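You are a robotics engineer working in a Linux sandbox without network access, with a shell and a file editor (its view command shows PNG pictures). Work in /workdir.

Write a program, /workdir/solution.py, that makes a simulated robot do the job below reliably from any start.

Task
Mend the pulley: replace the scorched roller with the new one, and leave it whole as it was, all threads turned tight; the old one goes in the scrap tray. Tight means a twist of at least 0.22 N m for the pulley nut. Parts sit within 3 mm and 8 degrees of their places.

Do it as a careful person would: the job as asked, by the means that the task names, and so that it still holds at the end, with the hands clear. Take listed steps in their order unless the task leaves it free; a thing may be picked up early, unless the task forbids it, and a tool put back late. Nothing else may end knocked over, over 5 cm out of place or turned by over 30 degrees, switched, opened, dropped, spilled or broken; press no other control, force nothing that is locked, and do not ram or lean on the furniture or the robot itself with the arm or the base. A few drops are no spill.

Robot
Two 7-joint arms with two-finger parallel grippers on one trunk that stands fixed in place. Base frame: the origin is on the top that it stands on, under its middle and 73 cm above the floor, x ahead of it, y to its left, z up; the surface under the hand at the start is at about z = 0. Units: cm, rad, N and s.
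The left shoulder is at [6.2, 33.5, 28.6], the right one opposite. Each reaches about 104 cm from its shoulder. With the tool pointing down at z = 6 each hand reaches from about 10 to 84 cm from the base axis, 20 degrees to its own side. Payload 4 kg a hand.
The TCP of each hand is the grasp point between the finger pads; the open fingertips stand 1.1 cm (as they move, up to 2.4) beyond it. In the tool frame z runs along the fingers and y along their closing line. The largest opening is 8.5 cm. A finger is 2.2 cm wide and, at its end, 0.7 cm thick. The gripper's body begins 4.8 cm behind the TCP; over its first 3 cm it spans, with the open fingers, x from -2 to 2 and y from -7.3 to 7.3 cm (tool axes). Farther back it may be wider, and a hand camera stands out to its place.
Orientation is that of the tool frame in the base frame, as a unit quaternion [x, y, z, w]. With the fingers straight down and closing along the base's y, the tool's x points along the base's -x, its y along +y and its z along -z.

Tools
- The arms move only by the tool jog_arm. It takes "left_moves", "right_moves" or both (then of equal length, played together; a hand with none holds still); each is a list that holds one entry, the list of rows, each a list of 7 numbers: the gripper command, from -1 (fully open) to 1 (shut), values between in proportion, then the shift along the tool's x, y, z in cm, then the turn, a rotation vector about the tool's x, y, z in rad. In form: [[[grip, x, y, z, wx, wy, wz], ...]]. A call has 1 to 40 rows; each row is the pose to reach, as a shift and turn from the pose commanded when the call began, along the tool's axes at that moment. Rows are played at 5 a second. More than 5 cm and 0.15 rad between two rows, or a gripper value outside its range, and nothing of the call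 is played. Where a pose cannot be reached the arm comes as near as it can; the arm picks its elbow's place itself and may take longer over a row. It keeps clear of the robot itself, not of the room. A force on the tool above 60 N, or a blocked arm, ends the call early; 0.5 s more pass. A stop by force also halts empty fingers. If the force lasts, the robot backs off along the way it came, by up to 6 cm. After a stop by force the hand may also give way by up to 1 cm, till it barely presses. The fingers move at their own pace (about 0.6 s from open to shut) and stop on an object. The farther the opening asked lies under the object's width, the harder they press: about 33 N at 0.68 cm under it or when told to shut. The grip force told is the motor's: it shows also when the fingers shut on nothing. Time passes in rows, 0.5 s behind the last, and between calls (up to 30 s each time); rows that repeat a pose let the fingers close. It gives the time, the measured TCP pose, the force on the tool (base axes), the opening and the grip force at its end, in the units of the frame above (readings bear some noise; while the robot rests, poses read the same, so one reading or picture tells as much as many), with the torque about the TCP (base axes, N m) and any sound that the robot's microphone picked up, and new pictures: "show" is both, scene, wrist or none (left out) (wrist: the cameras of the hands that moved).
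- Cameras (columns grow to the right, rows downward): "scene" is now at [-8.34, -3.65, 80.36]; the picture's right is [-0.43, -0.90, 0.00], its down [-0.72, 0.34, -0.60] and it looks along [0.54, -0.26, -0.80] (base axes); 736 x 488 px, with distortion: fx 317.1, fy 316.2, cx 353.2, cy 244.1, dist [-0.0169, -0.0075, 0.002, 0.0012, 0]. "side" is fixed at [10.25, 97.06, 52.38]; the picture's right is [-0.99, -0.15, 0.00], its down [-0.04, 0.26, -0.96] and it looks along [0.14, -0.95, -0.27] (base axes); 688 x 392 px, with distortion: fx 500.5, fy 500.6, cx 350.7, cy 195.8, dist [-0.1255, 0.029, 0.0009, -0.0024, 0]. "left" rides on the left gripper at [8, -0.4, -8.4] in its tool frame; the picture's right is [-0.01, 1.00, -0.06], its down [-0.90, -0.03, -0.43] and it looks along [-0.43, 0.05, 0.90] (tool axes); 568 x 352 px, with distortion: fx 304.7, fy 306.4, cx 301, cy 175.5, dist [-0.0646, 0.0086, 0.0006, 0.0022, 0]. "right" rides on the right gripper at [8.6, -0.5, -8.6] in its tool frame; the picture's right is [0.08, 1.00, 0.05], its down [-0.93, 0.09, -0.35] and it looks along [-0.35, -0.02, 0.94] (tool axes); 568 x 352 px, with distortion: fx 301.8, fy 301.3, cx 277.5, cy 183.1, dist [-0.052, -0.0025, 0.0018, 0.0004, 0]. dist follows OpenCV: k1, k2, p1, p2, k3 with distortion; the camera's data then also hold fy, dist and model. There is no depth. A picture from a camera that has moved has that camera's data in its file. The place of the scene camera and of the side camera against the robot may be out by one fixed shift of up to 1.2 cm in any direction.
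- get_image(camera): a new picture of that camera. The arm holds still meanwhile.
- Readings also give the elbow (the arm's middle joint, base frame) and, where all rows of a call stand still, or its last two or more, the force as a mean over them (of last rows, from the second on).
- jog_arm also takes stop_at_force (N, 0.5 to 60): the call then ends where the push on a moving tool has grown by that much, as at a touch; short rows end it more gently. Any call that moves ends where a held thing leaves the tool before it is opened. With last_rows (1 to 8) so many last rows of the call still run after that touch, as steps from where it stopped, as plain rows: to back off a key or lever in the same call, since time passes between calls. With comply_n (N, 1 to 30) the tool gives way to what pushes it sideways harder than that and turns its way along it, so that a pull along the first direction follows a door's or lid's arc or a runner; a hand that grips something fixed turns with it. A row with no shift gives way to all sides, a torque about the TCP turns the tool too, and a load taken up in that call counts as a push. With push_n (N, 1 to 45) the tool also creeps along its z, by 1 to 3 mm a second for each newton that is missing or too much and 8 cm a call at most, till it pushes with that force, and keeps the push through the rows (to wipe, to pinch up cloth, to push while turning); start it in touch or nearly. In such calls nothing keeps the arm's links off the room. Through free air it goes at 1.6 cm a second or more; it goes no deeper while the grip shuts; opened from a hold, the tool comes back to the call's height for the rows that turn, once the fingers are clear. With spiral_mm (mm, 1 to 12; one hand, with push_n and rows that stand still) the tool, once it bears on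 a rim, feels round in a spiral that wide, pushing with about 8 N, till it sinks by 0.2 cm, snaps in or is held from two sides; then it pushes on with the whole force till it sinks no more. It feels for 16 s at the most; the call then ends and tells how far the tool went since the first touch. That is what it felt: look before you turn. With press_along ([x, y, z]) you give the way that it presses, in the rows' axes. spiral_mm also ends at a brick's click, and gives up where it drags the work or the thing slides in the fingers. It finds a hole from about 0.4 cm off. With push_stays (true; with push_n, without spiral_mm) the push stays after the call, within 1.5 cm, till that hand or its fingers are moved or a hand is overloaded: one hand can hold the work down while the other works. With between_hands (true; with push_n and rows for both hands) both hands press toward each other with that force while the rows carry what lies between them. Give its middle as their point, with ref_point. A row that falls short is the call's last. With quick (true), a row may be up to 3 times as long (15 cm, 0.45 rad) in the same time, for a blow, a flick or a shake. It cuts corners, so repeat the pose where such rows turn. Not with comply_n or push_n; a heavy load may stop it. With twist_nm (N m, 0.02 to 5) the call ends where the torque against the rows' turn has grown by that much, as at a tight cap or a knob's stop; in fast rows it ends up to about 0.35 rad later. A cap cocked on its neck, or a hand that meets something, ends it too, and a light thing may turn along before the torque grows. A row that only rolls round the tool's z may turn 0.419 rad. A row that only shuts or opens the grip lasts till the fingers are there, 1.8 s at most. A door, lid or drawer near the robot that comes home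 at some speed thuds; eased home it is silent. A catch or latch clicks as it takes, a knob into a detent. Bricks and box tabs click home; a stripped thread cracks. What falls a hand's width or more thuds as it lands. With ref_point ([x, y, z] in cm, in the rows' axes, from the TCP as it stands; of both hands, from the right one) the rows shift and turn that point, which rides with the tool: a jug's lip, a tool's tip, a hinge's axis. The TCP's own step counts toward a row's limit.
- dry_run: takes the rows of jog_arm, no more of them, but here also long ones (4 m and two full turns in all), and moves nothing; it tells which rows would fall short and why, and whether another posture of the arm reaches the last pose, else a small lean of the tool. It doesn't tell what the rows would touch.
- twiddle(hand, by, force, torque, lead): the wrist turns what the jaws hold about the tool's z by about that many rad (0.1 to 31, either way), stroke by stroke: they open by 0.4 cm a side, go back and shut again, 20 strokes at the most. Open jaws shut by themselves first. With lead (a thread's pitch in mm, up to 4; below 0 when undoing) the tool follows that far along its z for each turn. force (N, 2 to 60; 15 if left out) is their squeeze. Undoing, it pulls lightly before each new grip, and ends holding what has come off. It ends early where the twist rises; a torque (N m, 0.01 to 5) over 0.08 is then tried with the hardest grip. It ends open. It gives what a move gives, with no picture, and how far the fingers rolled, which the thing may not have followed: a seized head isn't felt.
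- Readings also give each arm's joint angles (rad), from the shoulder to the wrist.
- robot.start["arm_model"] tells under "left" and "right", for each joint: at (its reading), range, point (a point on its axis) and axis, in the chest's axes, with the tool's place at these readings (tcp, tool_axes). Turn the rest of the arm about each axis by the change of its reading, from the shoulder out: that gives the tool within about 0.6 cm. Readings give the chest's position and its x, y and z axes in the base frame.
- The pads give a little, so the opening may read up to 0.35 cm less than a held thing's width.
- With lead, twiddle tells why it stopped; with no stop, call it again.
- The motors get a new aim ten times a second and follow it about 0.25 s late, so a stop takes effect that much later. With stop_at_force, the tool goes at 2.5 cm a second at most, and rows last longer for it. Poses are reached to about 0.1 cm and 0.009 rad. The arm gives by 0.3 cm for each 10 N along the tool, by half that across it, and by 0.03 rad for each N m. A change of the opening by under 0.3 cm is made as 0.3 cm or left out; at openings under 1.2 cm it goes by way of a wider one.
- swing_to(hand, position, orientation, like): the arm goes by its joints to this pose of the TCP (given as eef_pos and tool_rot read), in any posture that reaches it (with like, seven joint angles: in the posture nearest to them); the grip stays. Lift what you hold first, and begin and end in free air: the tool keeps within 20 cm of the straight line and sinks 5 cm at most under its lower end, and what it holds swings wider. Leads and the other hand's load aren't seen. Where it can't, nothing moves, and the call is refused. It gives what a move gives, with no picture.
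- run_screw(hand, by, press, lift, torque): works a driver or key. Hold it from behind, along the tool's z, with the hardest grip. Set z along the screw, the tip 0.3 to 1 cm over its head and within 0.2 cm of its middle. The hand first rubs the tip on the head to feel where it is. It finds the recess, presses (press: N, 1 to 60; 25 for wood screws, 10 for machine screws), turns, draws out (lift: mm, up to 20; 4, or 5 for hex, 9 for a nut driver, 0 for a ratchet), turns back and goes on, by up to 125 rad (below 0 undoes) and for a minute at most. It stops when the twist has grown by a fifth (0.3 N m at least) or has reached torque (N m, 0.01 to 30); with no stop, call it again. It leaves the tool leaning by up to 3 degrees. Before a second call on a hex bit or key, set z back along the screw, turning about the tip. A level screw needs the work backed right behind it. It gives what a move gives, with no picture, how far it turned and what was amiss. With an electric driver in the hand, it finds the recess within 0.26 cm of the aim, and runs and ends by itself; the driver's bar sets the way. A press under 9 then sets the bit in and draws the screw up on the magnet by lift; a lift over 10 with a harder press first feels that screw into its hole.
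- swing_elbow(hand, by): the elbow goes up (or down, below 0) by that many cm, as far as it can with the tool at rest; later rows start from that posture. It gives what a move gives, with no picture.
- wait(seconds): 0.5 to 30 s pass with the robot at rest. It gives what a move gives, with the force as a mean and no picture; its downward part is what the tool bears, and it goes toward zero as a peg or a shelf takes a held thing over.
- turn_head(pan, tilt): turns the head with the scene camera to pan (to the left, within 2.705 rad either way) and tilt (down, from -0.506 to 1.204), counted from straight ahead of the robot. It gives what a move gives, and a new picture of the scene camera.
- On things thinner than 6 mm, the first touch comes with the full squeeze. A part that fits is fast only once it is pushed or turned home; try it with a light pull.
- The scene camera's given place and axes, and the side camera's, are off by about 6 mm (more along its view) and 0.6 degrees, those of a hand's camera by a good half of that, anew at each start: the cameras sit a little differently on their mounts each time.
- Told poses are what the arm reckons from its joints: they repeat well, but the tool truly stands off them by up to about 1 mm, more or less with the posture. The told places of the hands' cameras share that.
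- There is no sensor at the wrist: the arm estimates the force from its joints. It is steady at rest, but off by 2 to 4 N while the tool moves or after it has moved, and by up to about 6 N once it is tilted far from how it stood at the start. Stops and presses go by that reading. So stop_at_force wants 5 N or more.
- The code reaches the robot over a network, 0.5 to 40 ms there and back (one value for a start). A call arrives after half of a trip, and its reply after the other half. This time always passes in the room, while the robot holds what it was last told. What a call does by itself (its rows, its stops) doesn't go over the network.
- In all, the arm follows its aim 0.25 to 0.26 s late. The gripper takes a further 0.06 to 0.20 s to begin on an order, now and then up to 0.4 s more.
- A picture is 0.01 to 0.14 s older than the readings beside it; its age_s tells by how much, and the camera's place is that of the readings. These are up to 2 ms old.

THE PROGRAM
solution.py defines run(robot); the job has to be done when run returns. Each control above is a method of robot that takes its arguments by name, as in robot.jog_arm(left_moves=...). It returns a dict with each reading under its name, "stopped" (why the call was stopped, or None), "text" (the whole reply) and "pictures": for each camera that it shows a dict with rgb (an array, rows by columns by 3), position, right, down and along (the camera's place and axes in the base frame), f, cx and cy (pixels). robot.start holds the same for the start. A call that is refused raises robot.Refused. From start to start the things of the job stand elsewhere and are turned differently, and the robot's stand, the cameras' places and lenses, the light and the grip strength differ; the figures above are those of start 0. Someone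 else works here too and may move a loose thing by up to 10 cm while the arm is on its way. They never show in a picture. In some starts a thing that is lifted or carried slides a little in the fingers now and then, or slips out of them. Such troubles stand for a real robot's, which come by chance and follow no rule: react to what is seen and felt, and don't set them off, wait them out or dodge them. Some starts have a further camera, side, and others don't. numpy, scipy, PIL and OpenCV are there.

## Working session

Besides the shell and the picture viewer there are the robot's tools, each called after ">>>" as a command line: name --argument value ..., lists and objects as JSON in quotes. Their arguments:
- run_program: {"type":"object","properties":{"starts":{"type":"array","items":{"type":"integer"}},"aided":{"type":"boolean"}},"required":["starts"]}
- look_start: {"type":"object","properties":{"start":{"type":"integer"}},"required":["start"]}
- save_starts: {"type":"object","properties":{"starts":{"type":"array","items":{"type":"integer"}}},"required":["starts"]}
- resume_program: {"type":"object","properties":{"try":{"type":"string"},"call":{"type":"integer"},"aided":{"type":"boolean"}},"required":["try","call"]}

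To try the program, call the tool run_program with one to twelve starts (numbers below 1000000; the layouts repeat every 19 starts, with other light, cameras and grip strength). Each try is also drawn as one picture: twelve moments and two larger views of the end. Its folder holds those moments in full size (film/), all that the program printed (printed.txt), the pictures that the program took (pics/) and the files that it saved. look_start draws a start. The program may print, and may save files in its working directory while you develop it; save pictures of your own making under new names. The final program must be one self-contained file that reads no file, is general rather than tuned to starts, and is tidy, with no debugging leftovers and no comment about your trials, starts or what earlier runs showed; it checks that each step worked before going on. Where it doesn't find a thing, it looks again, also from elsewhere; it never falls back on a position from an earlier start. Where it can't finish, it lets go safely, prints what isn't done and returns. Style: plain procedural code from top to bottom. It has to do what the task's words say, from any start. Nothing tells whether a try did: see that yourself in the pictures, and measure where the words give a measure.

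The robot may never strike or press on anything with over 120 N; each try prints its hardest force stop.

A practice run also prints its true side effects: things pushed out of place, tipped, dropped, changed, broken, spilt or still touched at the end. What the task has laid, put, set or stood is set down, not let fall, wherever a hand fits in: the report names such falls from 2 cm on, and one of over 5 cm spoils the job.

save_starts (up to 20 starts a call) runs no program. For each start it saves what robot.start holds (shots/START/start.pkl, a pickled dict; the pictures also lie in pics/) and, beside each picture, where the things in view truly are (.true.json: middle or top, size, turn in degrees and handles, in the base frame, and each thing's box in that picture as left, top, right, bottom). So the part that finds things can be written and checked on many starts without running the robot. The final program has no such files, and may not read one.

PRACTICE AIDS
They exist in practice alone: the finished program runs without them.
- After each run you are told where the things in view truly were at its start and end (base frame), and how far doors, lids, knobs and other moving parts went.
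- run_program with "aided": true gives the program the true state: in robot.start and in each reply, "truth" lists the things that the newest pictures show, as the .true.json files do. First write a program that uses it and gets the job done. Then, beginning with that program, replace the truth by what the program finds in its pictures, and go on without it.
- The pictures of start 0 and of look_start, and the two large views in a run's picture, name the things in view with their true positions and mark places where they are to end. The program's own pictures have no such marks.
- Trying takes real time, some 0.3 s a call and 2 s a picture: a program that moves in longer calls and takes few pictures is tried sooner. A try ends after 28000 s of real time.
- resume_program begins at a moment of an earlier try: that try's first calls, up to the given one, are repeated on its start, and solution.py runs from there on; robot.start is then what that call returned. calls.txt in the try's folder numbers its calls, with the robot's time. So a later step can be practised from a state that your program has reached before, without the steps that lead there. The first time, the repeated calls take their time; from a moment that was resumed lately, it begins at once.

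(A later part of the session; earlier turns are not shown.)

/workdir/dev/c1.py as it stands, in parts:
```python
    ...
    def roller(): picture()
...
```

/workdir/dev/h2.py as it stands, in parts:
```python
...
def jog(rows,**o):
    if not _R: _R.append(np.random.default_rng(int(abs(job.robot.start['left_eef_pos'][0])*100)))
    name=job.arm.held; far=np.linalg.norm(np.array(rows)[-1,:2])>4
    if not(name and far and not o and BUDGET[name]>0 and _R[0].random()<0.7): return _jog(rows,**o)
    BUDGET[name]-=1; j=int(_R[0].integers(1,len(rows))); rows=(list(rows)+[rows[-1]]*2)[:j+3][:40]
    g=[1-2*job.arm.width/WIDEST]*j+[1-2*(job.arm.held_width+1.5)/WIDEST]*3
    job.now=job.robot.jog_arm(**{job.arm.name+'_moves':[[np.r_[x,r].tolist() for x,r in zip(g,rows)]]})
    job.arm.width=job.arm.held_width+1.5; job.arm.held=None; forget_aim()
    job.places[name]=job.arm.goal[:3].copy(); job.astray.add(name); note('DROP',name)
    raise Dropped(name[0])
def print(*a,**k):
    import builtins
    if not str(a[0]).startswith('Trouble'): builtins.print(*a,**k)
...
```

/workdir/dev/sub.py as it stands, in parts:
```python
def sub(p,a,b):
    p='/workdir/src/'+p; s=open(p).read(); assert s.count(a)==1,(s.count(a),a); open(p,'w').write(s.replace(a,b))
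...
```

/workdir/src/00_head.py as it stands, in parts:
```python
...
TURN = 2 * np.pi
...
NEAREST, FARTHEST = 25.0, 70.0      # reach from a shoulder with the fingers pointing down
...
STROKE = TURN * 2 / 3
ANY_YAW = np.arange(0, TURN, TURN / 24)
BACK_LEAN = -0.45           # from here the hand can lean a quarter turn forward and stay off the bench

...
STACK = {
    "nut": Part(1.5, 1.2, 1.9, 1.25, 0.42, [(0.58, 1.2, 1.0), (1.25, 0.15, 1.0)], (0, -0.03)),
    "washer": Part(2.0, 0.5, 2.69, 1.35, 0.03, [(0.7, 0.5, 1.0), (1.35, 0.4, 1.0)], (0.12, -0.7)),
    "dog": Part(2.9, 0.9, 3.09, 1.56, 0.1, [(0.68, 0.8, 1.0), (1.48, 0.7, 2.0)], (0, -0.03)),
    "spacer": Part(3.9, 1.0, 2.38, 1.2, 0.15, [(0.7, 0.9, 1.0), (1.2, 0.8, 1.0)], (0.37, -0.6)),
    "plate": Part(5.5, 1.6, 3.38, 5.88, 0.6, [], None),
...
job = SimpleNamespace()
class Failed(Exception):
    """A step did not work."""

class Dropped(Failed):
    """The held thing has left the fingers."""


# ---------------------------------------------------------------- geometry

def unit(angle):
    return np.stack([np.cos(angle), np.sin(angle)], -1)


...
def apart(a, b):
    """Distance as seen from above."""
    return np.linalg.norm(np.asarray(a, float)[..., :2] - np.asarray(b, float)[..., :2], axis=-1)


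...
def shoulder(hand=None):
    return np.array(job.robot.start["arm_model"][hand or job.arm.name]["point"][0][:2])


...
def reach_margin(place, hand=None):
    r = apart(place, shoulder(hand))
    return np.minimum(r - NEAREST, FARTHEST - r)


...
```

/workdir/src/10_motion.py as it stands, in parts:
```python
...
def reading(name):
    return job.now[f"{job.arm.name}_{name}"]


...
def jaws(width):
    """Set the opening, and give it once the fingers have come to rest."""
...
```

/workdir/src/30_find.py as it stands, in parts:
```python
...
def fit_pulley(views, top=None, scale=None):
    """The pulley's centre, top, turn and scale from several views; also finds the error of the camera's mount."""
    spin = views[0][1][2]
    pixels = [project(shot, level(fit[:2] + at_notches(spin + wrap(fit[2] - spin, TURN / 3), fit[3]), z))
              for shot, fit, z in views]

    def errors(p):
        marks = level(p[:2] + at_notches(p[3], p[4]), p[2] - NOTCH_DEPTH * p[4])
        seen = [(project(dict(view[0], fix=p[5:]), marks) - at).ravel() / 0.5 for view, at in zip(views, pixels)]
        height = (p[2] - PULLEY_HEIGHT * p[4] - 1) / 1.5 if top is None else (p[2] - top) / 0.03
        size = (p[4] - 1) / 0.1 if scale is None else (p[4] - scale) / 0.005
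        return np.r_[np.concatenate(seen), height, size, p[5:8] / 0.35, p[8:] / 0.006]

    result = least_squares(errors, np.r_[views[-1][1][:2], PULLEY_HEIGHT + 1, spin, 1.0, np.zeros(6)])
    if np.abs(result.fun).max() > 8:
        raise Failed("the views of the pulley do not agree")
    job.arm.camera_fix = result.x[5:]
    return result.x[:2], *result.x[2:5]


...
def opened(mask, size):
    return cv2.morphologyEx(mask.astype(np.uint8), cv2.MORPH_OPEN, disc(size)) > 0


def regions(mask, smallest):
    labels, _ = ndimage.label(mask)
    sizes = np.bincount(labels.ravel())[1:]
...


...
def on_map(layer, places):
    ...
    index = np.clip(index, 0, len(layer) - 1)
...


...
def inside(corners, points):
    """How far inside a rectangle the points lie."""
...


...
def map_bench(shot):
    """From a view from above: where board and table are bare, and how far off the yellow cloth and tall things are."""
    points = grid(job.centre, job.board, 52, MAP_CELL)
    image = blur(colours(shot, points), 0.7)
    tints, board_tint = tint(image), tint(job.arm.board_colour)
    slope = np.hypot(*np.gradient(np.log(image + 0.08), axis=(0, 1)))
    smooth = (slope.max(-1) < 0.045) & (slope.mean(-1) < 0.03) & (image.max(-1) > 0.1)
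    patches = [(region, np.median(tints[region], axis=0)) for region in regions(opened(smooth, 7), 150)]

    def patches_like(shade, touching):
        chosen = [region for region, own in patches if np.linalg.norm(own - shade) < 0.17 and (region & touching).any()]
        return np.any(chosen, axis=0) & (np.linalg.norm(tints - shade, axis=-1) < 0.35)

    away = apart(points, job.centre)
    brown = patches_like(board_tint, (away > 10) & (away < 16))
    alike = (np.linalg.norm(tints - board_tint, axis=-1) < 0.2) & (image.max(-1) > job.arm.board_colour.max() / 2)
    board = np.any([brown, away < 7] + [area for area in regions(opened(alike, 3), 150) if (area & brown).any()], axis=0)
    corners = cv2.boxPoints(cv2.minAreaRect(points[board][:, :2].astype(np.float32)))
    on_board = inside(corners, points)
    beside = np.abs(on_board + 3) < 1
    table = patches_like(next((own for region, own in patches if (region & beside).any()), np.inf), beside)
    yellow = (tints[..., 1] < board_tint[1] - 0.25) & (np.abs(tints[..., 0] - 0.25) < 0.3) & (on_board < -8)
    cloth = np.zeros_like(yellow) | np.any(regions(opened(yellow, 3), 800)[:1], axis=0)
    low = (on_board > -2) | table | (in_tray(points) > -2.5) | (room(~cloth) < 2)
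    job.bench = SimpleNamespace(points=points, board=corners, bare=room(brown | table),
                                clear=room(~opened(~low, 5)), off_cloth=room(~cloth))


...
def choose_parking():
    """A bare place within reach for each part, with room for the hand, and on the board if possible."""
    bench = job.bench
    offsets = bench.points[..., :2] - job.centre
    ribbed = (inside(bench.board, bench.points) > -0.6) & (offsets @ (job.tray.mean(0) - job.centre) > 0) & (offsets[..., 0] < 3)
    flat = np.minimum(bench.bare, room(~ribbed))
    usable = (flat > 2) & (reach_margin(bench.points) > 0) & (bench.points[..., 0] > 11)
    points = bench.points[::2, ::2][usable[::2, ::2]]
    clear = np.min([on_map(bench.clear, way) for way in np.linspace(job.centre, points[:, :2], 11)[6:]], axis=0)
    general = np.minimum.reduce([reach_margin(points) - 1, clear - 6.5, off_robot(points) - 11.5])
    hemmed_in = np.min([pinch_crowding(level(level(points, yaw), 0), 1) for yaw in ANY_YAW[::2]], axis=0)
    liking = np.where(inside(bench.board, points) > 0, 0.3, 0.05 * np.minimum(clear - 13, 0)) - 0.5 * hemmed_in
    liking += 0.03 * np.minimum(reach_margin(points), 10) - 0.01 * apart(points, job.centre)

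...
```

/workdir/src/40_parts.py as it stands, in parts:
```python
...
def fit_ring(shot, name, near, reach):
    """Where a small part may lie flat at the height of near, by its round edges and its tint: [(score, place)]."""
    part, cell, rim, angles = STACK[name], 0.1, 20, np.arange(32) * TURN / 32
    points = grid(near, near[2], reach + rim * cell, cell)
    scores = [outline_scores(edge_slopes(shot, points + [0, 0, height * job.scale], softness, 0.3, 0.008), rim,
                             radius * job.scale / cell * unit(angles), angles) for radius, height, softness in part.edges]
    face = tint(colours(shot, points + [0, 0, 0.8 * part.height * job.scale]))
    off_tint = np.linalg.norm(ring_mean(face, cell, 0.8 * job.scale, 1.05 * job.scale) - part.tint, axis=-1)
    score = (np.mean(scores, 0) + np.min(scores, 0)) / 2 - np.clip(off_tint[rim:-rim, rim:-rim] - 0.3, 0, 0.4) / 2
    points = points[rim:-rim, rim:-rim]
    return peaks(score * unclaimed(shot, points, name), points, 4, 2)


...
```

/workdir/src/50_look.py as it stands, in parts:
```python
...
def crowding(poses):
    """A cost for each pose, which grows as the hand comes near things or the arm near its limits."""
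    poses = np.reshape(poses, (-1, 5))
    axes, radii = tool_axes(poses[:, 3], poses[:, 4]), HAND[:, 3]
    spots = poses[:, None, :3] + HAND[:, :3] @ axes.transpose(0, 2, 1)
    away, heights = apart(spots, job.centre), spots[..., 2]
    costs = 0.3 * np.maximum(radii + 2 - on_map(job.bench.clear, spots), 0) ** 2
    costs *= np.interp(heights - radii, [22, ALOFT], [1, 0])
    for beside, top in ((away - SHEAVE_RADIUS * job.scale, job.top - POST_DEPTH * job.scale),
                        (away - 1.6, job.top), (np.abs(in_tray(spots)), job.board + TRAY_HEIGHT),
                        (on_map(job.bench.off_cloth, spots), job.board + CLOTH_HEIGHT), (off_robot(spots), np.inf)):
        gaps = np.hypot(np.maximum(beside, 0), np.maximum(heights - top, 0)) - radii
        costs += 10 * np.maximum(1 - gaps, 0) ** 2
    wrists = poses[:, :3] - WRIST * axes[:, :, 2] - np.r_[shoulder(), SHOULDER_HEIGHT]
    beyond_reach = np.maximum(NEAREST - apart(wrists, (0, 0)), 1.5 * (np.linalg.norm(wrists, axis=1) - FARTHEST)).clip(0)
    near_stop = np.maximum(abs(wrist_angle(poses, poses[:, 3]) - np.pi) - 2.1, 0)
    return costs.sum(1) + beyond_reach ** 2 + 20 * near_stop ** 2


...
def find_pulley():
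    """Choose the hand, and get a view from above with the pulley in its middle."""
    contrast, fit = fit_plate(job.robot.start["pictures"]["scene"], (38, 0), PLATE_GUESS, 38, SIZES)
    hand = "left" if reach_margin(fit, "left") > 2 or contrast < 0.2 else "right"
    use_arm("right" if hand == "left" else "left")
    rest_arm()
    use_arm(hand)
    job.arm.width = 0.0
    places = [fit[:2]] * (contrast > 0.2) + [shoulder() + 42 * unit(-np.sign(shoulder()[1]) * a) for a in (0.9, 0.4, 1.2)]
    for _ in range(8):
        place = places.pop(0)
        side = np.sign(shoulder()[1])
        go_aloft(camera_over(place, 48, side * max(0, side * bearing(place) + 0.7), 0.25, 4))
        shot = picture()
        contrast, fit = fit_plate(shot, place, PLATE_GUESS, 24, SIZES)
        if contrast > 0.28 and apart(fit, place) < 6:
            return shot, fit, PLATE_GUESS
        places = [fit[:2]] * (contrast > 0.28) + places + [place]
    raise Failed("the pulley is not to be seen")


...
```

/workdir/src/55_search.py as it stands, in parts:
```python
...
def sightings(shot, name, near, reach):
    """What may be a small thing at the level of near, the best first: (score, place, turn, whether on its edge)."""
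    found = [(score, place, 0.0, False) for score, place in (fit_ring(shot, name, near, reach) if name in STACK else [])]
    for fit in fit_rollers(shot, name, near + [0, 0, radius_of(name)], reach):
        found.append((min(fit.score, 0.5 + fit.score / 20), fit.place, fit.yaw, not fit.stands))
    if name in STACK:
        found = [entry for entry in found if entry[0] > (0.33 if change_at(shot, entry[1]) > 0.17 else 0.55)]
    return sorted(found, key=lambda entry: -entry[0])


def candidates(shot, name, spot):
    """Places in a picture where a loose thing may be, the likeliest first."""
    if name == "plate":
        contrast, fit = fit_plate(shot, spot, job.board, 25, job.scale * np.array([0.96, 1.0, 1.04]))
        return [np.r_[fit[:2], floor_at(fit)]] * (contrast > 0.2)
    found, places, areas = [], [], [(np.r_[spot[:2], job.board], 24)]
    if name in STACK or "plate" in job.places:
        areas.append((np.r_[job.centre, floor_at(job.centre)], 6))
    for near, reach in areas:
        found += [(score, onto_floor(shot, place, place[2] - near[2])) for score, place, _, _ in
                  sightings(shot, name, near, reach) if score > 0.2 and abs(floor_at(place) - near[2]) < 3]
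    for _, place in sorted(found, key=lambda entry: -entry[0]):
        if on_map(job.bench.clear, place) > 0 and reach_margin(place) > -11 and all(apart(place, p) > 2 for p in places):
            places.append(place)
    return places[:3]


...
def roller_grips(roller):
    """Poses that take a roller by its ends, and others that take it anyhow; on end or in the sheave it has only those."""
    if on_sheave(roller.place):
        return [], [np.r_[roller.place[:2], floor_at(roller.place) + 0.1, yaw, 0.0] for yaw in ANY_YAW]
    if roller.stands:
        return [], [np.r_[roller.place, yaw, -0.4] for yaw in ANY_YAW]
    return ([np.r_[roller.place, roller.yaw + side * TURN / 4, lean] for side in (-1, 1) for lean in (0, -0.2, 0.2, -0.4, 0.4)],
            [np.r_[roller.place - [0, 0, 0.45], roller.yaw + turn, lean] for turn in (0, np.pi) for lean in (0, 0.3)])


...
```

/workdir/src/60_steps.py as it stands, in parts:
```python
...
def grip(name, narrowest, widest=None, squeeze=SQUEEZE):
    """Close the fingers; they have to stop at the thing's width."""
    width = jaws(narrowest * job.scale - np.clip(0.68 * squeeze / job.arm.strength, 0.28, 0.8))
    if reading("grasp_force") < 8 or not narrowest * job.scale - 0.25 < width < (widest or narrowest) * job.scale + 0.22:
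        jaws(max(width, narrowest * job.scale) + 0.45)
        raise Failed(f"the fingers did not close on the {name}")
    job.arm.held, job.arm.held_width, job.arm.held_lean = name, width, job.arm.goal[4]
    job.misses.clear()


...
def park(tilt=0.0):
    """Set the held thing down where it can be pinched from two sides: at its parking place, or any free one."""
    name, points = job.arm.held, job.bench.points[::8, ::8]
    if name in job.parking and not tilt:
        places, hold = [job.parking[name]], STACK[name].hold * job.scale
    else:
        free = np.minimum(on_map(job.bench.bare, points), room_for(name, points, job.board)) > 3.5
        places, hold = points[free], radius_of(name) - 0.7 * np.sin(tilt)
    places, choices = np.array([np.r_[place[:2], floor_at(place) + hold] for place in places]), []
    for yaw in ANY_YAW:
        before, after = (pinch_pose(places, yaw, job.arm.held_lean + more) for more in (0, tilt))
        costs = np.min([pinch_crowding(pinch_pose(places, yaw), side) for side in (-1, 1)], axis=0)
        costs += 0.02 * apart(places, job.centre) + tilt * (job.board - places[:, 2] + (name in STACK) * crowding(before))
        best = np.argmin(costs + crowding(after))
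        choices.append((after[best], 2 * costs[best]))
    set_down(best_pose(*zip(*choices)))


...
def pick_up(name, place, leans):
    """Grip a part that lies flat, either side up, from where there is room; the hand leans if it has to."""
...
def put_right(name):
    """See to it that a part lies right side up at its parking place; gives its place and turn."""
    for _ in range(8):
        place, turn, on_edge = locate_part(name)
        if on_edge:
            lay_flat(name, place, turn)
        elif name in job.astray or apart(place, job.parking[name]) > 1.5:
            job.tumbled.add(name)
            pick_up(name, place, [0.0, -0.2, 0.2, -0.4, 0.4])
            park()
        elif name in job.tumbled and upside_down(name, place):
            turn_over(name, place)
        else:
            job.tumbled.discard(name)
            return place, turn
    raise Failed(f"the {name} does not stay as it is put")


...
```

```bash
cd /workdir && python - <<'E'
exec(open('dev/sub.py').read())
sub('00_head.py','''class Dropped(Failed):
    """The held thing has left the fingers."""


''','')
sub('10_motion.py','raise Dropped(','raise Failed(')
sub('30_find.py','''    board = np.any([brown, away < 7] + [area for area in regions(opened(alike, 3), 150) if (area & brown).any()], axis=0)
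''','''    joined = [area for area in regions(opened(alike, 3), 150) if (area & brown).any()]
    board = np.any([brown, away < 7] + joined, axis=0)
''')
sub('30_find.py','''    ribbed = (inside(bench.board, bench.points) > -0.6) & (offsets @ (job.tray.mean(0) - job.centre) > 0) & (offsets[..., 0] < 3)
''','''    tray_side = offsets @ (job.tray.mean(0) - job.centre) > 0
    ribbed = (inside(bench.board, bench.points) > -0.6) & tray_side & (offsets[..., 0] < 3)
''')
sub('40_parts.py','''                             radius * job.scale / cell * unit(angles), angles) for radius, height, softness in part.edges]
''','''                             radius * job.scale / cell * unit(angles), angles)
              for radius, height, softness in part.edges]
''')
sub('50_look.py','''    beyond_reach = np.maximum(NEAREST - apart(wrists, (0, 0)), 1.5 * (np.linalg.norm(wrists, axis=1) - FARTHEST)).clip(0)
''','''    beyond_reach = np.maximum(NEAREST - apart(wrists, (0, 0)), 1.5 * (np.linalg.norm(wrists, axis=1) - FARTHEST))
''')
sub('50_look.py','''+ beyond_reach ** 2 +''','''+ np.maximum(beyond_reach, 0) ** 2 +''')
sub('50_look.py','''    job.arm.width = 0.0
    places = [fit[:2]] * (contrast > 0.2) + [shoulder() + 42 * unit(-np.sign(shoulder()[1]) * a) for a in (0.9, 0.4, 1.2)]
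    for _ in range(8):
        place = places.pop(0)
        side = np.sign(shoulder()[1])
''','''    job.arm.width, side = 0.0, np.sign(shoulder()[1])
    places = [fit[:2]] * (contrast > 0.2) + [shoulder() + 42 * unit(-side * angle) for angle in (0.9, 0.4, 1.2)]
    for _ in range(8):
        place = places.pop(0)
''')
sub('55_search.py','''    found = [(score, place, 0.0, False) for score, place in (fit_ring(shot, name, near, reach) if name in STACK else [])]
''','''    rings = fit_ring(shot, name, near, reach) if name in STACK else []
    found = [(score, place, 0.0, False) for score, place in rings]
''')
sub('55_search.py','''        if on_map(job.bench.clear, place) > 0 and reach_margin(place) > -11 and all(apart(place, p) > 2 for p in places):
''','''        in_the_open = on_map(job.bench.clear, place) > 0 and reach_margin(place) > -11
        if in_the_open and all(apart(place, other) > 2 for other in places):
''')
sub('55_search.py','''"""Poses that take a roller by its ends, and others that take it anyhow; on end or in the sheave it has only those."""''','''"""Poses that take a roller by its ends, if it lies so that there are any, and others that take it anyhow."""''')
sub('55_search.py','''    return ([np.r_[roller.place, roller.yaw + side * TURN / 4, lean] for side in (-1, 1) for lean in (0, -0.2, 0.2, -0.4, 0.4)],
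''','''    return ([np.r_[roller.place, roller.yaw + side * TURN / 4, lean] for side in (-1, 1) for lean in ANY_LEAN],
''')
sub('60_steps.py','''pick_up(name, place, [0.0, -0.2, 0.2, -0.4, 0.4])''','''pick_up(name, place, ANY_LEAN)''')
sub('00_head.py','''ANY_YAW = np.arange(0, TURN, TURN / 24)
''','''ANY_YAW, ANY_LEAN = np.arange(0, TURN, TURN / 24), (0.0, -0.2, 0.2, -0.4, 0.4)
''')
sub('60_steps.py','''    width = jaws(narrowest * job.scale - np.clip(0.68 * squeeze / job.arm.strength, 0.28, 0.8))
    if reading("grasp_force") < 8 or not narrowest * job.scale - 0.25 < width < (widest or narrowest) * job.scale + 0.22:
        jaws(max(width, narrowest * job.scale) + 0.45)
''','''    narrowest, widest = narrowest * job.scale, (widest or narrowest) * job.scale
    width = jaws(narrowest - np.clip(0.68 * squeeze / job.arm.strength, 0.28, 0.8))
    if reading("grasp_force") < 8 or not narrowest - 0.25 < width < widest + 0.22:
        jaws(max(width, narrowest) + 0.45)
''')
sub('60_steps.py','''        costs += 0.02 * apart(places, job.centre) + tilt * (job.board - places[:, 2] + (name in STACK) * crowding(before))
''','''        costs += 0.02 * apart(places, job.centre)
        costs += tilt * (job.board - places[:, 2] + (name in STACK) * crowding(before))
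''')
E
sed -i 's/raise Dropped/raise Failed/' dev/h2.py; ./final.sh; python dev/t16.py | tail -2; awk 'length>120' solution.py | wc -l; grep -n "^# ---" solution.py; sed -n '/^def take_off/,/^def seat_pose/p' solution.py | head -24
```

```text
unused: []
1578 solution.py
start120 [[32.7, -14.2, 2.0]] []
start121 [[30.7, -16.4, 1.4]] [array([ 30.5, -16.8,   1.1])]
0
67:# ---------------------------------------------------------------- geometry
116:# ---------------------------------------------------------------- moving
315:# ---------------------------------------------------------------- pictures
395:# ---------------------------------------------------------------- finding things in a picture
761:# ---------------------------------------------------------------- choosing poses and looking
1060:# ---------------------------------------------------------------- handling
1272:# ---------------------------------------------------------------- the nut
1421:# ---------------------------------------------------------------- the steps of the job
def take_off(name):
    if name in job.places and not fell_on_shaft(name):
        put_right(name)
        return
    if name == "plate" and not job.arm.held:
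        contrast, fit = fit_plate(look_down(job.centre), job.centre, floor_at(job.centre), 2, [job.scale])
        if contrast > 0.28:
            job.spin += wrap(fit[2] - job.spin, TURN / 3)
    if not job.arm.held:
        unscrew() if name == "nut" else grip_on_shaft(name)
    move(at_height(job.top + 2.5), step=1.0, free=False)
    park()


def put_on(name):
    seat = seat_height(name)
    if not fell_on_shaft(name):
        pose = take_centred(name)
        travel(pose)
        height = feel_down(seat - 0.6, step=0.25)
        if height is not None and height > job.top + (STACK[name].hold - 0.4) * job.scale:
            move(at_height(height + 0.05), free=False)
            jog(np.zeros((3, 6)), push_n=6, spiral_mm=4)
            forget_aim()
```

>>> run_program --starts '[141,142,143,144,145,146,147,148,149,150]'

```text
start 141: the program ran to its end; ended at 662 s after 525 calls; force stops 0; side effects: none; picture: runs/042_start141/film.png
truly, at the start (base frame, cm): roller middle [15.5, -12.5, 1.5], turned -86.0 degrees; ramp plate middle [22.3, -1.2, 7.9], turned -107.0 degrees; starter dog middle [22.4, -1.3, 10.1], turned -107.0 degrees; bronze spacer middle [22.4, -1.3, 9.2], turned -107.0 degrees; thrust washer middle [22.4, -1.3, 10.8], turned -107.0 degrees; pulley nut middle [22.4, -1.3, 11.8], turned -169.0 degrees; scrap tray top [25.4, -20.9, 0.9], turned -94.0 degrees; pulley leaflet middle [47.3, -1.8, 12.6], turned -95.0 degrees; sliding sheave middle [22.4, -1.3, 6.5], turned -107.0 degrees; scrap tray middle [25.4, -20.9, 1.7], turned -94.0 degrees; pulley board middle [21.5, 0.5, 0.0], turned -95.0 degrees
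truly, at the end (base frame, cm): roller middle [20.1, 1.2, 5.9], turned -47.0 degrees; ramp plate middle [22.5, -1.4, 7.9], turned 13.0 degrees; starter dog middle [22.5, -1.4, 10.1], turned -109.0 degrees; bronze spacer middle [22.5, -1.4, 9.2], turned -108.0 degrees; thrust washer middle [22.5, -1.4, 10.8], turned -109.0 degrees; pulley nut middle [22.5, -1.4, 11.7], turned 88.0 degrees; scorched roller middle [25.4, -20.9, 1.9], turned 135.0 degrees; scrap tray top [25.4, -21.0, 0.9], turned -94.0 degrees; yellow t-shirt middle [27.2, 48.7, 2.8], its own corners (two of the hem, then the upper outer ends) [[19.2, 49.9, -0.5], [27.0, 51.0, -0.6], [28.0, 38.7, -0.6], [21.9, 56.5, -0.4]], the middle of its top edge [35.9, 42.6, -0.6], 17% lying open
Trouble while trying to put the plate on: the plate slipped out of the fingers.
Trouble while trying to put the plate on: the fingers did not close on the plate.
The nut is tightened with about 0.66 N m.
The pulley is mended.

start 142: the program ran to its end; ended at 604 s after 487 calls; force stops 0; side effects: none; picture: runs/042_start142/film.png
truly, at the start (base frame, cm): roller middle [34.4, 0.6, 6.3], turned -104.0 degrees; roller middle [30.8, -9.0, 2.1], turned -32.0 degrees; roller middle [31.9, 3.1, 6.3], turned -164.0 degrees; ramp plate middle [35.3, 4.1, 8.3], turned -104.0 degrees; starter dog middle [35.3, 4.1, 10.5], turned -104.0 degrees; bronze spacer middle [35.3, 4.1, 9.5], turned -104.0 degrees; thrust washer middle [35.3, 4.1, 11.2], turned -104.0 degrees; pulley nut middle [35.3, 4.1, 12.1], turned -136.0 degrees; scrap tray top [38.9, -15.0, 1.5], turned 67.0 degrees; scrap tray middle [38.9, -15.0, 2.2], turned 67.0 degrees; degreaser spray middle [30.5, -40.1, 13.4], turned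 13.0 degrees; pulley leaflet middle [60.0, -3.5, 12.3], turned -98.0 degrees; sliding sheave middle [35.3, 4.1, 7.0], turned -104.0 degrees; pulley board middle [34.7, 2.5, 0.6], turned -100.0 degrees; yellow t-shirt middle [44.7, 50.0, 3.4], its own corners (two of the hem, then the upper outer ends) [[36.9, 51.9, 0.1], [44.7, 52.3, 0.0], [44.6, 40.0, 0.0], [40.1, 58.3, 0.2]], the middle of its top edge [52.9, 43.2, 0.1], 17% lying open
truly, at the end (base frame, cm): roller middle [34.5, 0.5, 6.3], turned -104.0 degrees; roller middle [37.9, 1.5, 6.3], turned -44.0 degrees; roller middle [32.0, 3.0, 6.3], turned -164.0 degrees; ramp plate middle [35.4, 4.0, 8.3], turned -104.0 degrees; starter dog middle [35.5, 4.0, 10.5], turned -105.0 degrees; bronze spacer middle [35.5, 4.0, 9.5], turned -97.0 degrees; thrust washer middle [35.4, 3.9, 11.1], turned -106.0 degrees; pulley nut middle [35.4, 4.0, 12.0], turned 149.0 degrees; scorched roller middle [38.9, -15.1, 2.4], turned -60.0 degrees; scrap tray top [38.9, -15.1, 1.5], turned 67.0 degrees; degreaser spray middle [30.5, -40.1, 13.4], turned 13.0 degrees
Trouble while trying to put the plate on: the plate slipped out of the fingers.
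The nut is tightened with about 0.62 N m.
The pulley is mended.

start 143: the program ran to its end; ended at 558 s after 414 calls; force stops 0; side effects: none; picture: runs/042_start143/film.png
truly, at the start (base frame, cm): roller middle [29.1, -3.5, 6.7], turned -86.0 degrees; roller middle [27.1, -14.4, 1.9], turned 21.0 degrees; roller middle [25.6, -1.8, 6.7], turned -146.0 degrees; ramp plate middle [28.8, 0.4, 8.8], turned -86.0 degrees; starter dog middle [28.8, 0.4, 11.3], turned -86.0 degrees; bronze spacer middle [28.8, 0.4, 10.2], turned -86.0 degrees; thrust washer middle [28.8, 0.4, 12.0], turned -86.0 degrees; pulley nut middle [28.8, 0.4, 13.1], turned 104.0 degrees; scrap tray top [36.7, -18.6, 1.2], turned -88.0 degrees; scrap tray middle [36.7, -18.6, 2.0], turned -88.0 degrees; pulley leaflet middle [52.9, 5.3, 12.4], turned -81.0 degrees; sliding sheave middle [28.8, 0.4, 7.4], turned -86.0 degrees; pulley board middle [27.4, 1.3, 0.4], turned -81.0 degrees; workshop manual middle [45.8, 41.4, 12.2], turned -155.0 degrees
truly, at the end (base frame, cm): roller middle [29.2, -3.6, 6.7], turned -86.0 degrees; roller middle [25.4, 2.0, 6.7], turned -25.0 degrees; roller middle [25.6, -1.9, 6.7], turned -146.0 degrees; ramp plate middle [28.8, 0.3, 8.8], turned -85.0 degrees; starter dog middle [28.8, 0.3, 11.3], turned -87.0 degrees; bronze spacer middle [28.9, 0.4, 10.2], turned -84.0 degrees; thrust washer middle [28.8, 0.3, 12.0], turned -84.0 degrees; pulley nut middle [28.9, 0.3, 12.9], turned 137.0 degrees; scorched roller middle [36.6, -18.5, 2.3], turned 150.0 degrees; scrap tray top [36.8, -18.6, 1.2], turned -88.0 degrees; workshop manual middle [45.8, 41.4, 12.2], turned -155.0 degrees; yellow t-shirt middle [21.2, 49.5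, 3.2], its own corners (two of the hem, then the upper outer ends) [[13.2, 48.7, -0.2], [20.4, 51.7, -0.2], [24.4, 40.0, -0.2], [14.1, 55.8, 0.0]], the middle of its top edge [31.2, 45.7, -0.2], 17% lying open
Trouble while trying to take the plate off: the plate slipped out of the fingers.
The nut is tightened with about 0.69 N m.
The pulley is mended.

start 144: the program ran to its end; ended at 790 s after 615 calls; force stops 0; side effects: none; picture: runs/042_start144/film.png
truly, at the start (base frame, cm): roller middle [27.5, -15.6, 1.8], turned 167.0 degrees; roller middle [35.1, 5.5, 6.4], turned 79.0 degrees; roller middle [31.6, 4.3, 6.4], turned 139.0 degrees; ramp plate middle [34.3, 1.9, 8.5], turned -101.0 degrees; starter dog middle [34.3, 1.9, 10.8], turned -101.0 degrees; bronze spacer middle [34.3, 1.9, 9.8], turned -101.0 degrees; thrust washer middle [34.3, 1.9, 11.5], turned -101.0 degrees; pulley nut middle [34.3, 1.9, 12.4], turned -101.0 degrees; scrap tray top [35.2, -14.3, 1.2], turned 94.0 degrees; brake cleaner can middle [35.0, -32.1, 9.9], turned -17.0 degrees; sliding sheave middle [34.3, 1.9, 7.1], turned -101.0 degrees; scrap tray middle [35.2, -14.3, 1.9], turned 94.0 degrees; pulley leaflet middle [57.3, -6.2, 12.4], turned -106.0 degrees; pulley board middle [33.9, 2.5, 0.4], turned -104.0 degrees
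truly, at the end (base frame, cm): roller middle [37.2, -0.7, 6.4], turned 139.0 degrees; roller middle [35.1, 5.4, 6.4], turned 79.0 degrees; roller middle [31.6, 4.2, 6.4], turned 139.0 degrees; ramp plate middle [34.3, 1.9, 8.5], turned -101.0 degrees; starter dog middle [34.3, 1.8, 10.8], turned 176.0 degrees; bronze spacer middle [34.3, 1.8, 9.8], turned -98.0 degrees; thrust washer middle [34.3, 1.7, 11.5], turned -102.0 degrees; pulley nut middle [34.3, 1.8, 12.4], turned -125.0 degrees; scorched roller middle [35.2, -14.5, 2.2], turned -75.0 degrees; scrap tray top [35.2, -14.4, 1.2], turned 94.0 degrees
Trouble while trying to take the plate off: the plate slipped out of the fingers.
Trouble while trying to put the dog on: the dog slipped out of the fingers.
Trouble while trying to put the nut on: the nut slipped out of the fingers.
The nut is tightened with about 0.74 N m.
The pulley is mended.

start 145: the program ran to its end; ended at 659 s after 509 calls; force stops 0; side effects: none; picture: runs/042_start145/film.png
truly, at the start (base frame, cm): roller middle [27.2, -2.3, 6.4], turned -80.0 degrees; roller middle [30.0, 0.0, 6.4], turned -20.0 degrees; roller middle [36.1, -6.8, 2.0], turned -170.0 degrees; ramp plate middle [26.6, 1.3, 8.5], turned -80.0 degrees; starter dog middle [26.6, 1.3, 10.8], turned -80.0 degrees; bronze spacer middle [26.6, 1.3, 9.8], turned -80.0 degrees; thrust washer middle [26.6, 1.3, 11.5], turned -80.0 degrees; pulley nut middle [26.6, 1.3, 12.5], turned 112.0 degrees; scrap tray top [36.8, -19.0, 1.3], turned -129.0 degrees; pulley leaflet middle [53.0, 4.6, 12.2], turned -81.0 degrees; scrap tray middle [36.8, -19.0, 2.1], turned -129.0 degrees; sliding sheave middle [26.6, 1.3, 7.1], turned -80.0 degrees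; workshop manual middle [34.4, -46.7, 12.3], turned 109.0 degrees; pulley board middle [26.6, 1.3, 0.5], turned -80.0 degrees
truly, at the end (base frame, cm): roller middle [27.4, -2.5, 6.5], turned -80.0 degrees; roller middle [30.1, -0.1, 6.4], turned -20.0 degrees; roller middle [23.2, 2.3, 6.4], turned -20.0 degrees; ramp plate middle [26.7, 1.1, 8.5], turned -81.0 degrees; starter dog middle [26.8, 1.0, 10.8], turned 106.0 degrees; bronze spacer middle [26.8, 1.1, 9.8], turned -82.0 degrees; thrust washer middle [26.8, 1.1, 11.5], turned -83.0 degrees; pulley nut middle [26.8, 1.1, 12.3], turned 179.0 degrees; scorched roller middle [36.7, -19.1, 2.4], turned 165.0 degrees; scrap tray top [36.8, -19.1, 1.3], turned -129.0 degrees; workshop manual middle [34.4, -46.7, 12.3], turned 109.0 degrees; yellow t-shirt middle [19.6, 49.3, 3.4], its own corners (two of the hem, then the upper outer ends) [[11.6, 48.4, 0.0], [18.8, 51.5, 0.0], [23.0, 39.9, -0.1], [12.4, 55.5, 0.1]], the middle of its top edge [29.6, 45.7, 0.0], 17% lying open
Trouble while trying to put the dog on: the fingers did not close on the dog.
The nut is tightened with about 0.83 N m.
The pulley is mended.

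start 146: the program ran to its end; ended at 594 s after 437 calls; force stops 0; side effects: none; picture: runs/042_start146/film.png
truly, at the start (base frame, cm): roller middle [34.9, 9.6, 6.3], turned -79.0 degrees; roller middle [32.4, -2.0, 1.8], turned 15.0 degrees; roller middle [31.4, 10.8, 6.3], turned -139.0 degrees; ramp plate middle [34.2, 13.2, 8.4], turned -79.0 degrees; starter dog middle [34.2, 13.2, 10.7], turned -79.0 degrees; bronze spacer middle [34.2, 13.2, 9.7], turned -79.0 degrees; thrust washer middle [34.2, 13.2, 11.4], turned -79.0 degrees; pulley nut middle [34.2, 13.2, 12.5], turned -49.0 degrees; scrap tray top [41.6, -2.0, 1.1], turned 156.0 degrees; welding rod box middle [40.6, -22.5, 8.3], turned 89.0 degrees; sliding sheave middle [34.2, 13.2, 7.0], turned -79.0 degrees; scrap tray middle [41.6, -2.0, 1.9], turned 156.0 degrees; pulley leaflet middle [59.1, 14.5, 12.3], turned -83.0 degrees; pulley board middle [33.3, 12.7, 0.3], turned -83.0 degrees
truly, at the end (base frame, cm): roller middle [35.1, 9.6, 6.3], turned -79.0 degrees; roller middle [30.9, 14.3, 6.3], turned -19.0 degrees; roller middle [31.6, 10.7, 6.3], turned -139.0 degrees; ramp plate middle [34.4, 13.2, 8.4], turned -80.0 degrees; starter dog middle [34.5, 13.2, 10.7], turned -81.0 degrees; bronze spacer middle [34.5, 13.2, 9.7], turned -80.0 degrees; thrust washer middle [34.5, 13.2, 11.4], turned -81.0 degrees; pulley nut middle [34.4, 13.2, 12.3], turned -132.0 degrees; scorched roller middle [41.7, -1.9, 2.2], turned 135.0 degrees; scrap tray top [41.7, -2.1, 1.1], turned 156.0 degrees; yellow t-shirt middle [28.4, 61.0, 3.1], its own corners (two of the hem, then the upper outer ends) [[20.4, 60.4, -0.3], [27.6, 63.2, -0.3], [31.3, 51.4, -0.3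], [21.5, 67.4, -0.1]], the middle of its top edge [38.2, 56.9, -0.3], 17% lying open
The nut is tightened with about 0.59 N m.
The pulley is mended.

start 147: the program ran to its end; ended at 570 s after 425 calls; force stops 0; side effects: none; picture: runs/042_start147/film.png
truly, at the start (base frame, cm): roller middle [37.5, 8.0, 6.5], turned -92.0 degrees; roller middle [28.8, -8.3, 2.0], turned -175.0 degrees; ramp plate middle [37.5, 11.5, 8.5], turned -92.0 degrees; starter dog middle [37.6, 11.5, 10.8], turned -92.0 degrees; bronze spacer middle [37.6, 11.5, 9.8], turned -92.0 degrees; thrust washer middle [37.6, 11.5, 11.5], turned -92.0 degrees; pulley nut middle [37.6, 11.5, 12.4], turned -92.0 degrees; scorched roller middle [34.4, 9.9, 6.5], turned -152.0 degrees; scrap tray top [42.5, -3.3, 1.4], turned 85.0 degrees; scrap tray middle [42.5, -3.3, 2.2], turned 85.0 degrees; fork oil bottle middle [41.1, -31.3, 10.7], turned -168.0 degrees; sliding sheave middle [37.6, 11.5, 7.2], turned -92.0 degrees; welding rod box middle [57.2, -25.2, 8.6], turned -136.0 degrees; pulley board middle [37.5, 13.1, 0.6], turned -95.0 degrees; pulley leaflet middle [62.5, 8.1, 12.7], turned -97.0 degrees
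truly, at the end (base frame, cm): roller middle [37.5, 7.8, 6.5], turned -93.0 degrees; roller middle [34.4, 9.7, 6.5], turned -152.0 degrees; ramp plate middle [37.6, 11.5, 8.5], turned -92.0 degrees; starter dog middle [37.7, 11.5, 10.8], turned -93.0 degrees; bronze spacer middle [37.8, 11.5, 9.8], turned -93.0 degrees; thrust washer middle [37.7, 11.5, 11.5], turned -93.0 degrees; pulley nut middle [37.7, 11.5, 12.4], turned -129.0 degrees; scorched roller middle [42.5, -3.2, 2.4], turned -90.0 degrees; scrap tray top [42.5, -3.4, 1.4], turned 85.0 degrees; engine oil bottle middle [15.7, 57.2, 16.7], turned -97.0 degrees; yellow t-shirt middle [43.2, 61.3, 3.4], its own corners (two of the hem, then the upper outer ends) [[35.2, 62.5, 0.0], [42.9, 63.6, 0.0], [44.0, 51.3, -0.1], [37.8, 69.1, 0.1]], the middle of its top edge [51.9, 55.2, 0.0], 17% lying open
The nut is tightened with about 0.68 N m.
The pulley is mended.

start 148: the program ran to its end; ended at 508 s after 394 calls; force stops 0; side effects: none; picture: runs/042_start148/film.png
truly, at the start (base frame, cm): roller middle [31.1, -23.2, 2.2], turned 18.0 degrees; roller middle [37.8, 1.5, 6.9], turned 78.0 degrees; roller middle [34.1, 0.3, 6.9], turned 138.0 degrees; ramp plate middle [36.9, -2.3, 9.0], turned -102.0 degrees; starter dog middle [37.0, -2.3, 11.4], turned -102.0 degrees; bronze spacer middle [37.0, -2.3, 10.4], turned -102.0 degrees; thrust washer middle [37.0, -2.3, 12.1], turned -102.0 degrees; pulley nut middle [37.0, -2.3, 13.2], turned -54.0 degrees; scrap tray top [40.1, -17.6, 1.5], turned -21.0 degrees; sliding sheave middle [37.0, -2.3, 7.6], turned -102.0 degrees; scrap tray middle [40.1, -17.6, 2.3], turned -21.0 degrees; pulley leaflet middle [61.7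, -5.8, 12.8], turned -100.0 degrees; pulley board middle [36.1, -1.5, 0.7], turned -100.0 degrees; yellow t-shirt middle [45.6, 46.1, 3.5], its own corners (two of the hem, then the upper outer ends) [[37.7, 47.9, 0.1], [45.5, 48.4, 0.1], [45.6, 36.1, 0.0], [40.8, 54.3, 0.2]], the middle of its top edge [53.8, 39.4, 0.1], 17% lying open
truly, at the end (base frame, cm): roller middle [40.6, -1.1, 6.9], turned 19.0 degrees; roller middle [37.8, 1.3, 6.9], turned 78.0 degrees; roller middle [34.2, 0.2, 6.9], turned 138.0 degrees; ramp plate middle [37.0, -2.3, 9.0], turned -101.0 degrees; starter dog middle [37.1, -2.4, 11.4], turned -100.0 degrees; bronze spacer middle [37.1, -2.4, 10.4], turned -100.0 degrees; thrust washer middle [37.1, -2.4, 12.1], turned -100.0 degrees; pulley nut middle [37.1, -2.3, 13.0], turned 94.0 degrees; scorched roller middle [40.3, -17.4, 2.6], turned 60.0 degrees; scrap tray top [40.1, -17.7, 1.5], turned -21.0 degrees
The nut is tightened with about 0.58 N m.
The pulley is mended.

start 149: the program ran to its end; ended at 539 s after 425 calls; force stops 0; side effects: none; picture: runs/042_start149/film.png
truly, at the start (base frame, cm): roller middle [36.2, 0.0, 6.4], turned -92.0 degrees; roller middle [33.4, -7.1, 2.1], turned 99.0 degrees; roller middle [33.3, 2.0, 6.4], turned -152.0 degrees; ramp plate middle [36.3, 3.6, 8.3], turned -92.0 degrees; starter dog middle [36.3, 3.6, 10.5], turned -92.0 degrees; bronze spacer middle [36.3, 3.6, 9.6], turned -92.0 degrees; thrust washer middle [36.3, 3.6, 11.2], turned -92.0 degrees; pulley nut middle [36.3, 3.6, 12.0], turned 38.0 degrees; scrap tray top [40.5, -15.8, 1.5], turned 120.0 degrees; brake cleaner can middle [55.9, -34.3, 10.1], turned 100.0 degrees; scrap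 tray middle [40.5, -15.8, 2.3], turned 120.0 degrees; sliding sheave middle [36.3, 3.6, 7.0], turned -92.0 degrees; pulley board middle [36.3, 3.6, 0.6], turned -92.0 degrees; pulley leaflet middle [62.5, 2.2, 12.4], turned -91.0 degrees; heat paint can middle [67.5, 36.5, 10.1], turned 51.0 degrees; yellow t-shirt middle [39.3, 52.0, 3.4], its own corners (two of the hem, then the upper outer ends) [[31.2, 52.7, 0.0], [38.9, 54.3, 0.0], [40.6, 42.1, 0.0], [33.4, 59.5, 0.1]], the middle of its top edge [48.3, 46.5, 0.0], 17% lying open
truly, at the end (base frame, cm): roller middle [36.2, 0.0, 6.4], turned -92.0 degrees; roller middle [39.5, 5.2, 6.4], turned 28.0 degrees; roller middle [33.3, 2.0, 6.4], turned -152.0 degrees; ramp plate middle [36.4, 3.6, 8.3], turned -92.0 degrees; starter dog middle [36.4, 3.5, 10.5], turned -92.0 degrees; bronze spacer middle [36.4, 3.5, 9.6], turned -94.0 degrees; thrust washer middle [36.4, 3.6, 11.2], turned -94.0 degrees; pulley nut middle [36.4, 3.6, 12.0], turned -117.0 degrees; scorched roller middle [40.8, -15.9, 2.5], turned 15.0 degrees; scrap tray top [40.5, -15.8, 1.5], turned 120.0 degrees; yellow t-shirt middle [39.3, 52.0, 3.4], its own corners (two of the hem, then the upper outer ends) [[31.2, 52.7, 0.0], [38.9, 54.3, 0.0], [40.6, 42.1, 0.0], [33.4, 59.5, 0.1]], the middle of its top edge [48.3, 46.5, 0.0], 17% lying open
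The nut is tightened with about 0.40 N m.
The pulley is mended.

start 150: the program ran to its end; ended at 648 s after 477 calls; force stops 0; side effects: none; picture: runs/042_start150/film.png
truly, at the start (base frame, cm): roller middle [21.9, -7.3, 1.3], turned 1.0 degrees; roller middle [20.0, 9.5, 5.8], turned 107.0 degrees; roller middle [17.4, 6.8, 5.8], turned 167.0 degrees; ramp plate middle [21.0, 5.9, 7.9], turned -73.0 degrees; starter dog middle [21.1, 5.9, 10.3], turned -73.0 degrees; bronze spacer middle [21.1, 5.9, 9.3], turned -73.0 degrees; thrust washer middle [21.1, 5.9, 11.0], turned -73.0 degrees; pulley nut middle [21.1, 5.9, 12.0], turned -87.0 degrees; scrap tray top [32.2, -14.7, 0.6], turned -20.0 degrees; brake cleaner can middle [42.0, 41.8, 9.4], turned 55.0 degrees; pulley leaflet middle [46.9, 8.8, 12.0], turned -77.0 degrees; scrap tray middle [32.2, -14.7, 1.4], turned -20.0 degrees; sliding sheave middle [21.1, 5.9, 6.5], turned -73.0 degrees; pulley board middle [21.6, 3.2, -0.2], turned -77.0 degrees
truly, at the end (base frame, cm): roller middle [24.7, 4.9, 5.9], turned -14.0 degrees; roller middle [20.0, 9.4, 5.9], turned 107.0 degrees; roller middle [17.4, 6.7, 5.8], turned 167.0 degrees; ramp plate middle [21.1, 5.8, 7.9], turned -73.0 degrees; starter dog middle [21.1, 5.8, 10.3], turned -77.0 degrees; bronze spacer middle [21.2, 5.8, 9.3], turned -73.0 degrees; thrust washer middle [21.1, 5.8, 11.0], turned -74.0 degrees; pulley nut middle [21.1, 5.8, 11.9], turned 86.0 degrees; scorched roller middle [32.2, -14.7, 1.7], turned -30.0 degrees; scrap tray top [32.2, -14.7, 0.6], turned -20.0 degrees; brake cleaner can middle [42.0, 41.8, 9.4], turned 55.0 degrees
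Trouble while trying to put the spacer on: a pose is out of reach.
The nut is tightened with about 0.54 N m.
The pulley is mended.
```

```bash
cd /workdir && cp solution.py best/sol_042.py; rm -rf best/src_042; cp -r src best/src_042; ls runs/042_start144 runs/042_start144/film; ls runs/042_start144/pics | grep png | tail -24 | tr '\n' ' '; ls runs/042_start146/pics | grep png | tail -4; grep -n -i "reach" runs/042_start150/calls.txt | head -5 | cut -c1-300
```

```text
runs/042_start144:
calls.txt
film
film.png
pics
printed.txt
solution.py

runs/042_start144/film:
00_0s.png
01_35s.png
02_60s.png
03_96s.png
04_138s.png
05_192s.png
06_241s.png
07_335s.png
08_469s.png
09_615s.png
10_684s.png
11_790s.png
215_left.png 227_left.png 231_left.png 234_left.png 250_left.png 254_left.png 276_left.png 297_left.png 320_left.png 324_left.png 343_left.png 351_left.png 383_left.png 387_left.png 405_left.png 414_left.png 436_left.png 457_left.png 479_left.png 483_left.png 501_left.png 510_left.png 545_left.png 654_left.png 295_left.png
316_left.png
351_left.png
471_left.png
```

View /workdir/runs/042_start144/film.png

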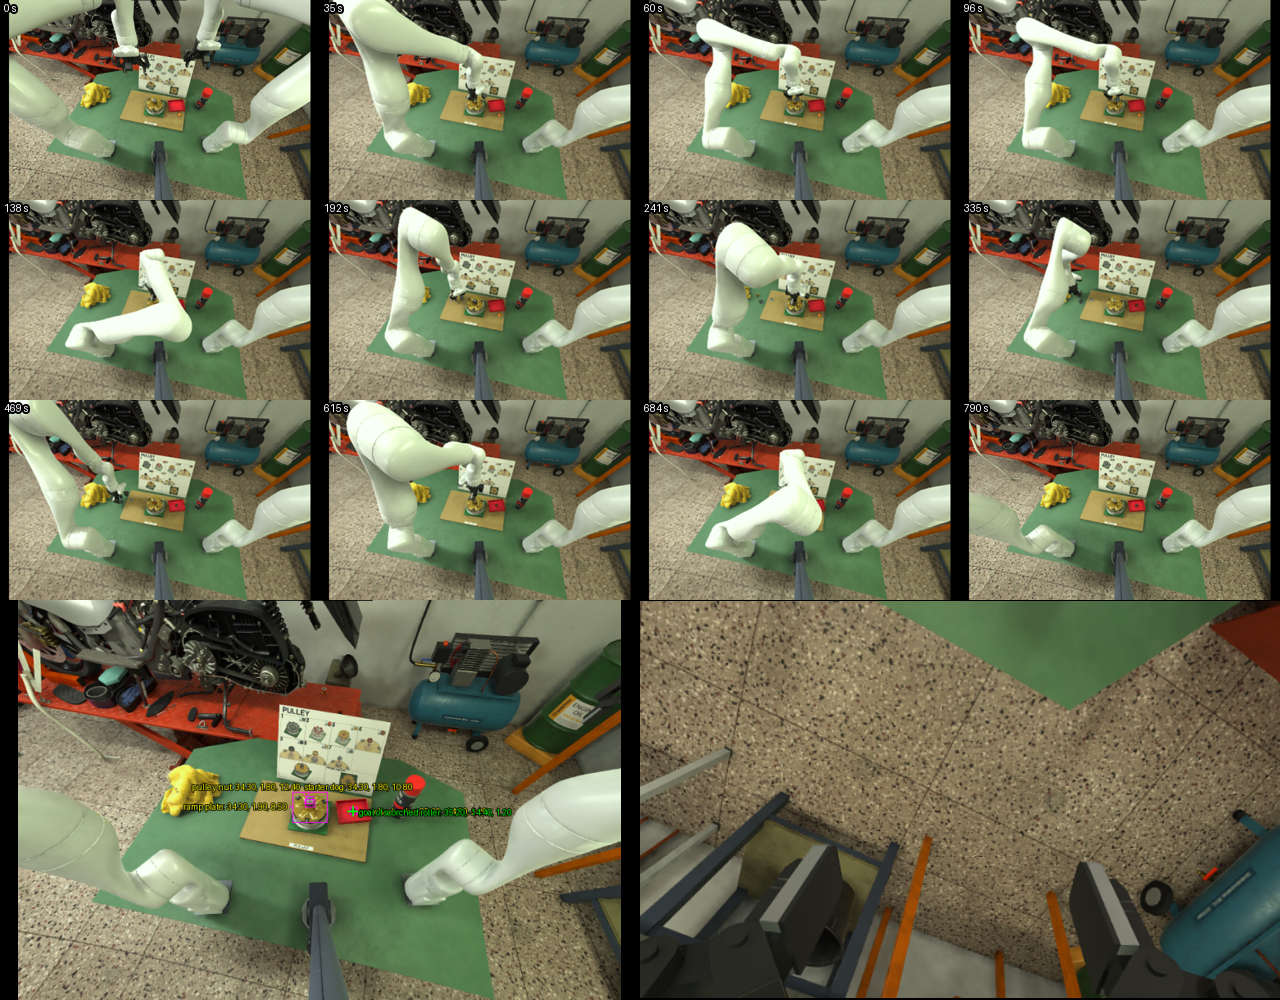

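```bash
cd /workdir && python - <<'E'
import glob,cv2,numpy as np
fs=sorted(glob.glob('runs/042_start144/pics/*_left.png'))
print([f[-12:-9] for f in fs[:10]])
sel=[fs[4],fs[-1]]
ims=[cv2.resize(cv2.imread(f)[130:330,190:390],(500,500),interpolation=cv2.INTER_CUBIC) for f in sel]
ims=[np.clip(255*(i/255)**0.6,0,255).astype(np.uint8) for i in ims]
cv2.imwrite('v/a.png',np.hstack(ims))
E
sed -n '1,3p' runs/042_start150/calls.txt | cut -c1-200; grep -n "swing" runs/042_start150/calls.txt | cut -c1-160
```

```text
['000', '008', '011', '014', '029', '032', '034', '036', '183', '205']
1 1.6 s dry_run
2 2.5 s jog_arm
3 2.5 s dry_run
243:243 339.6 s swing_to
```

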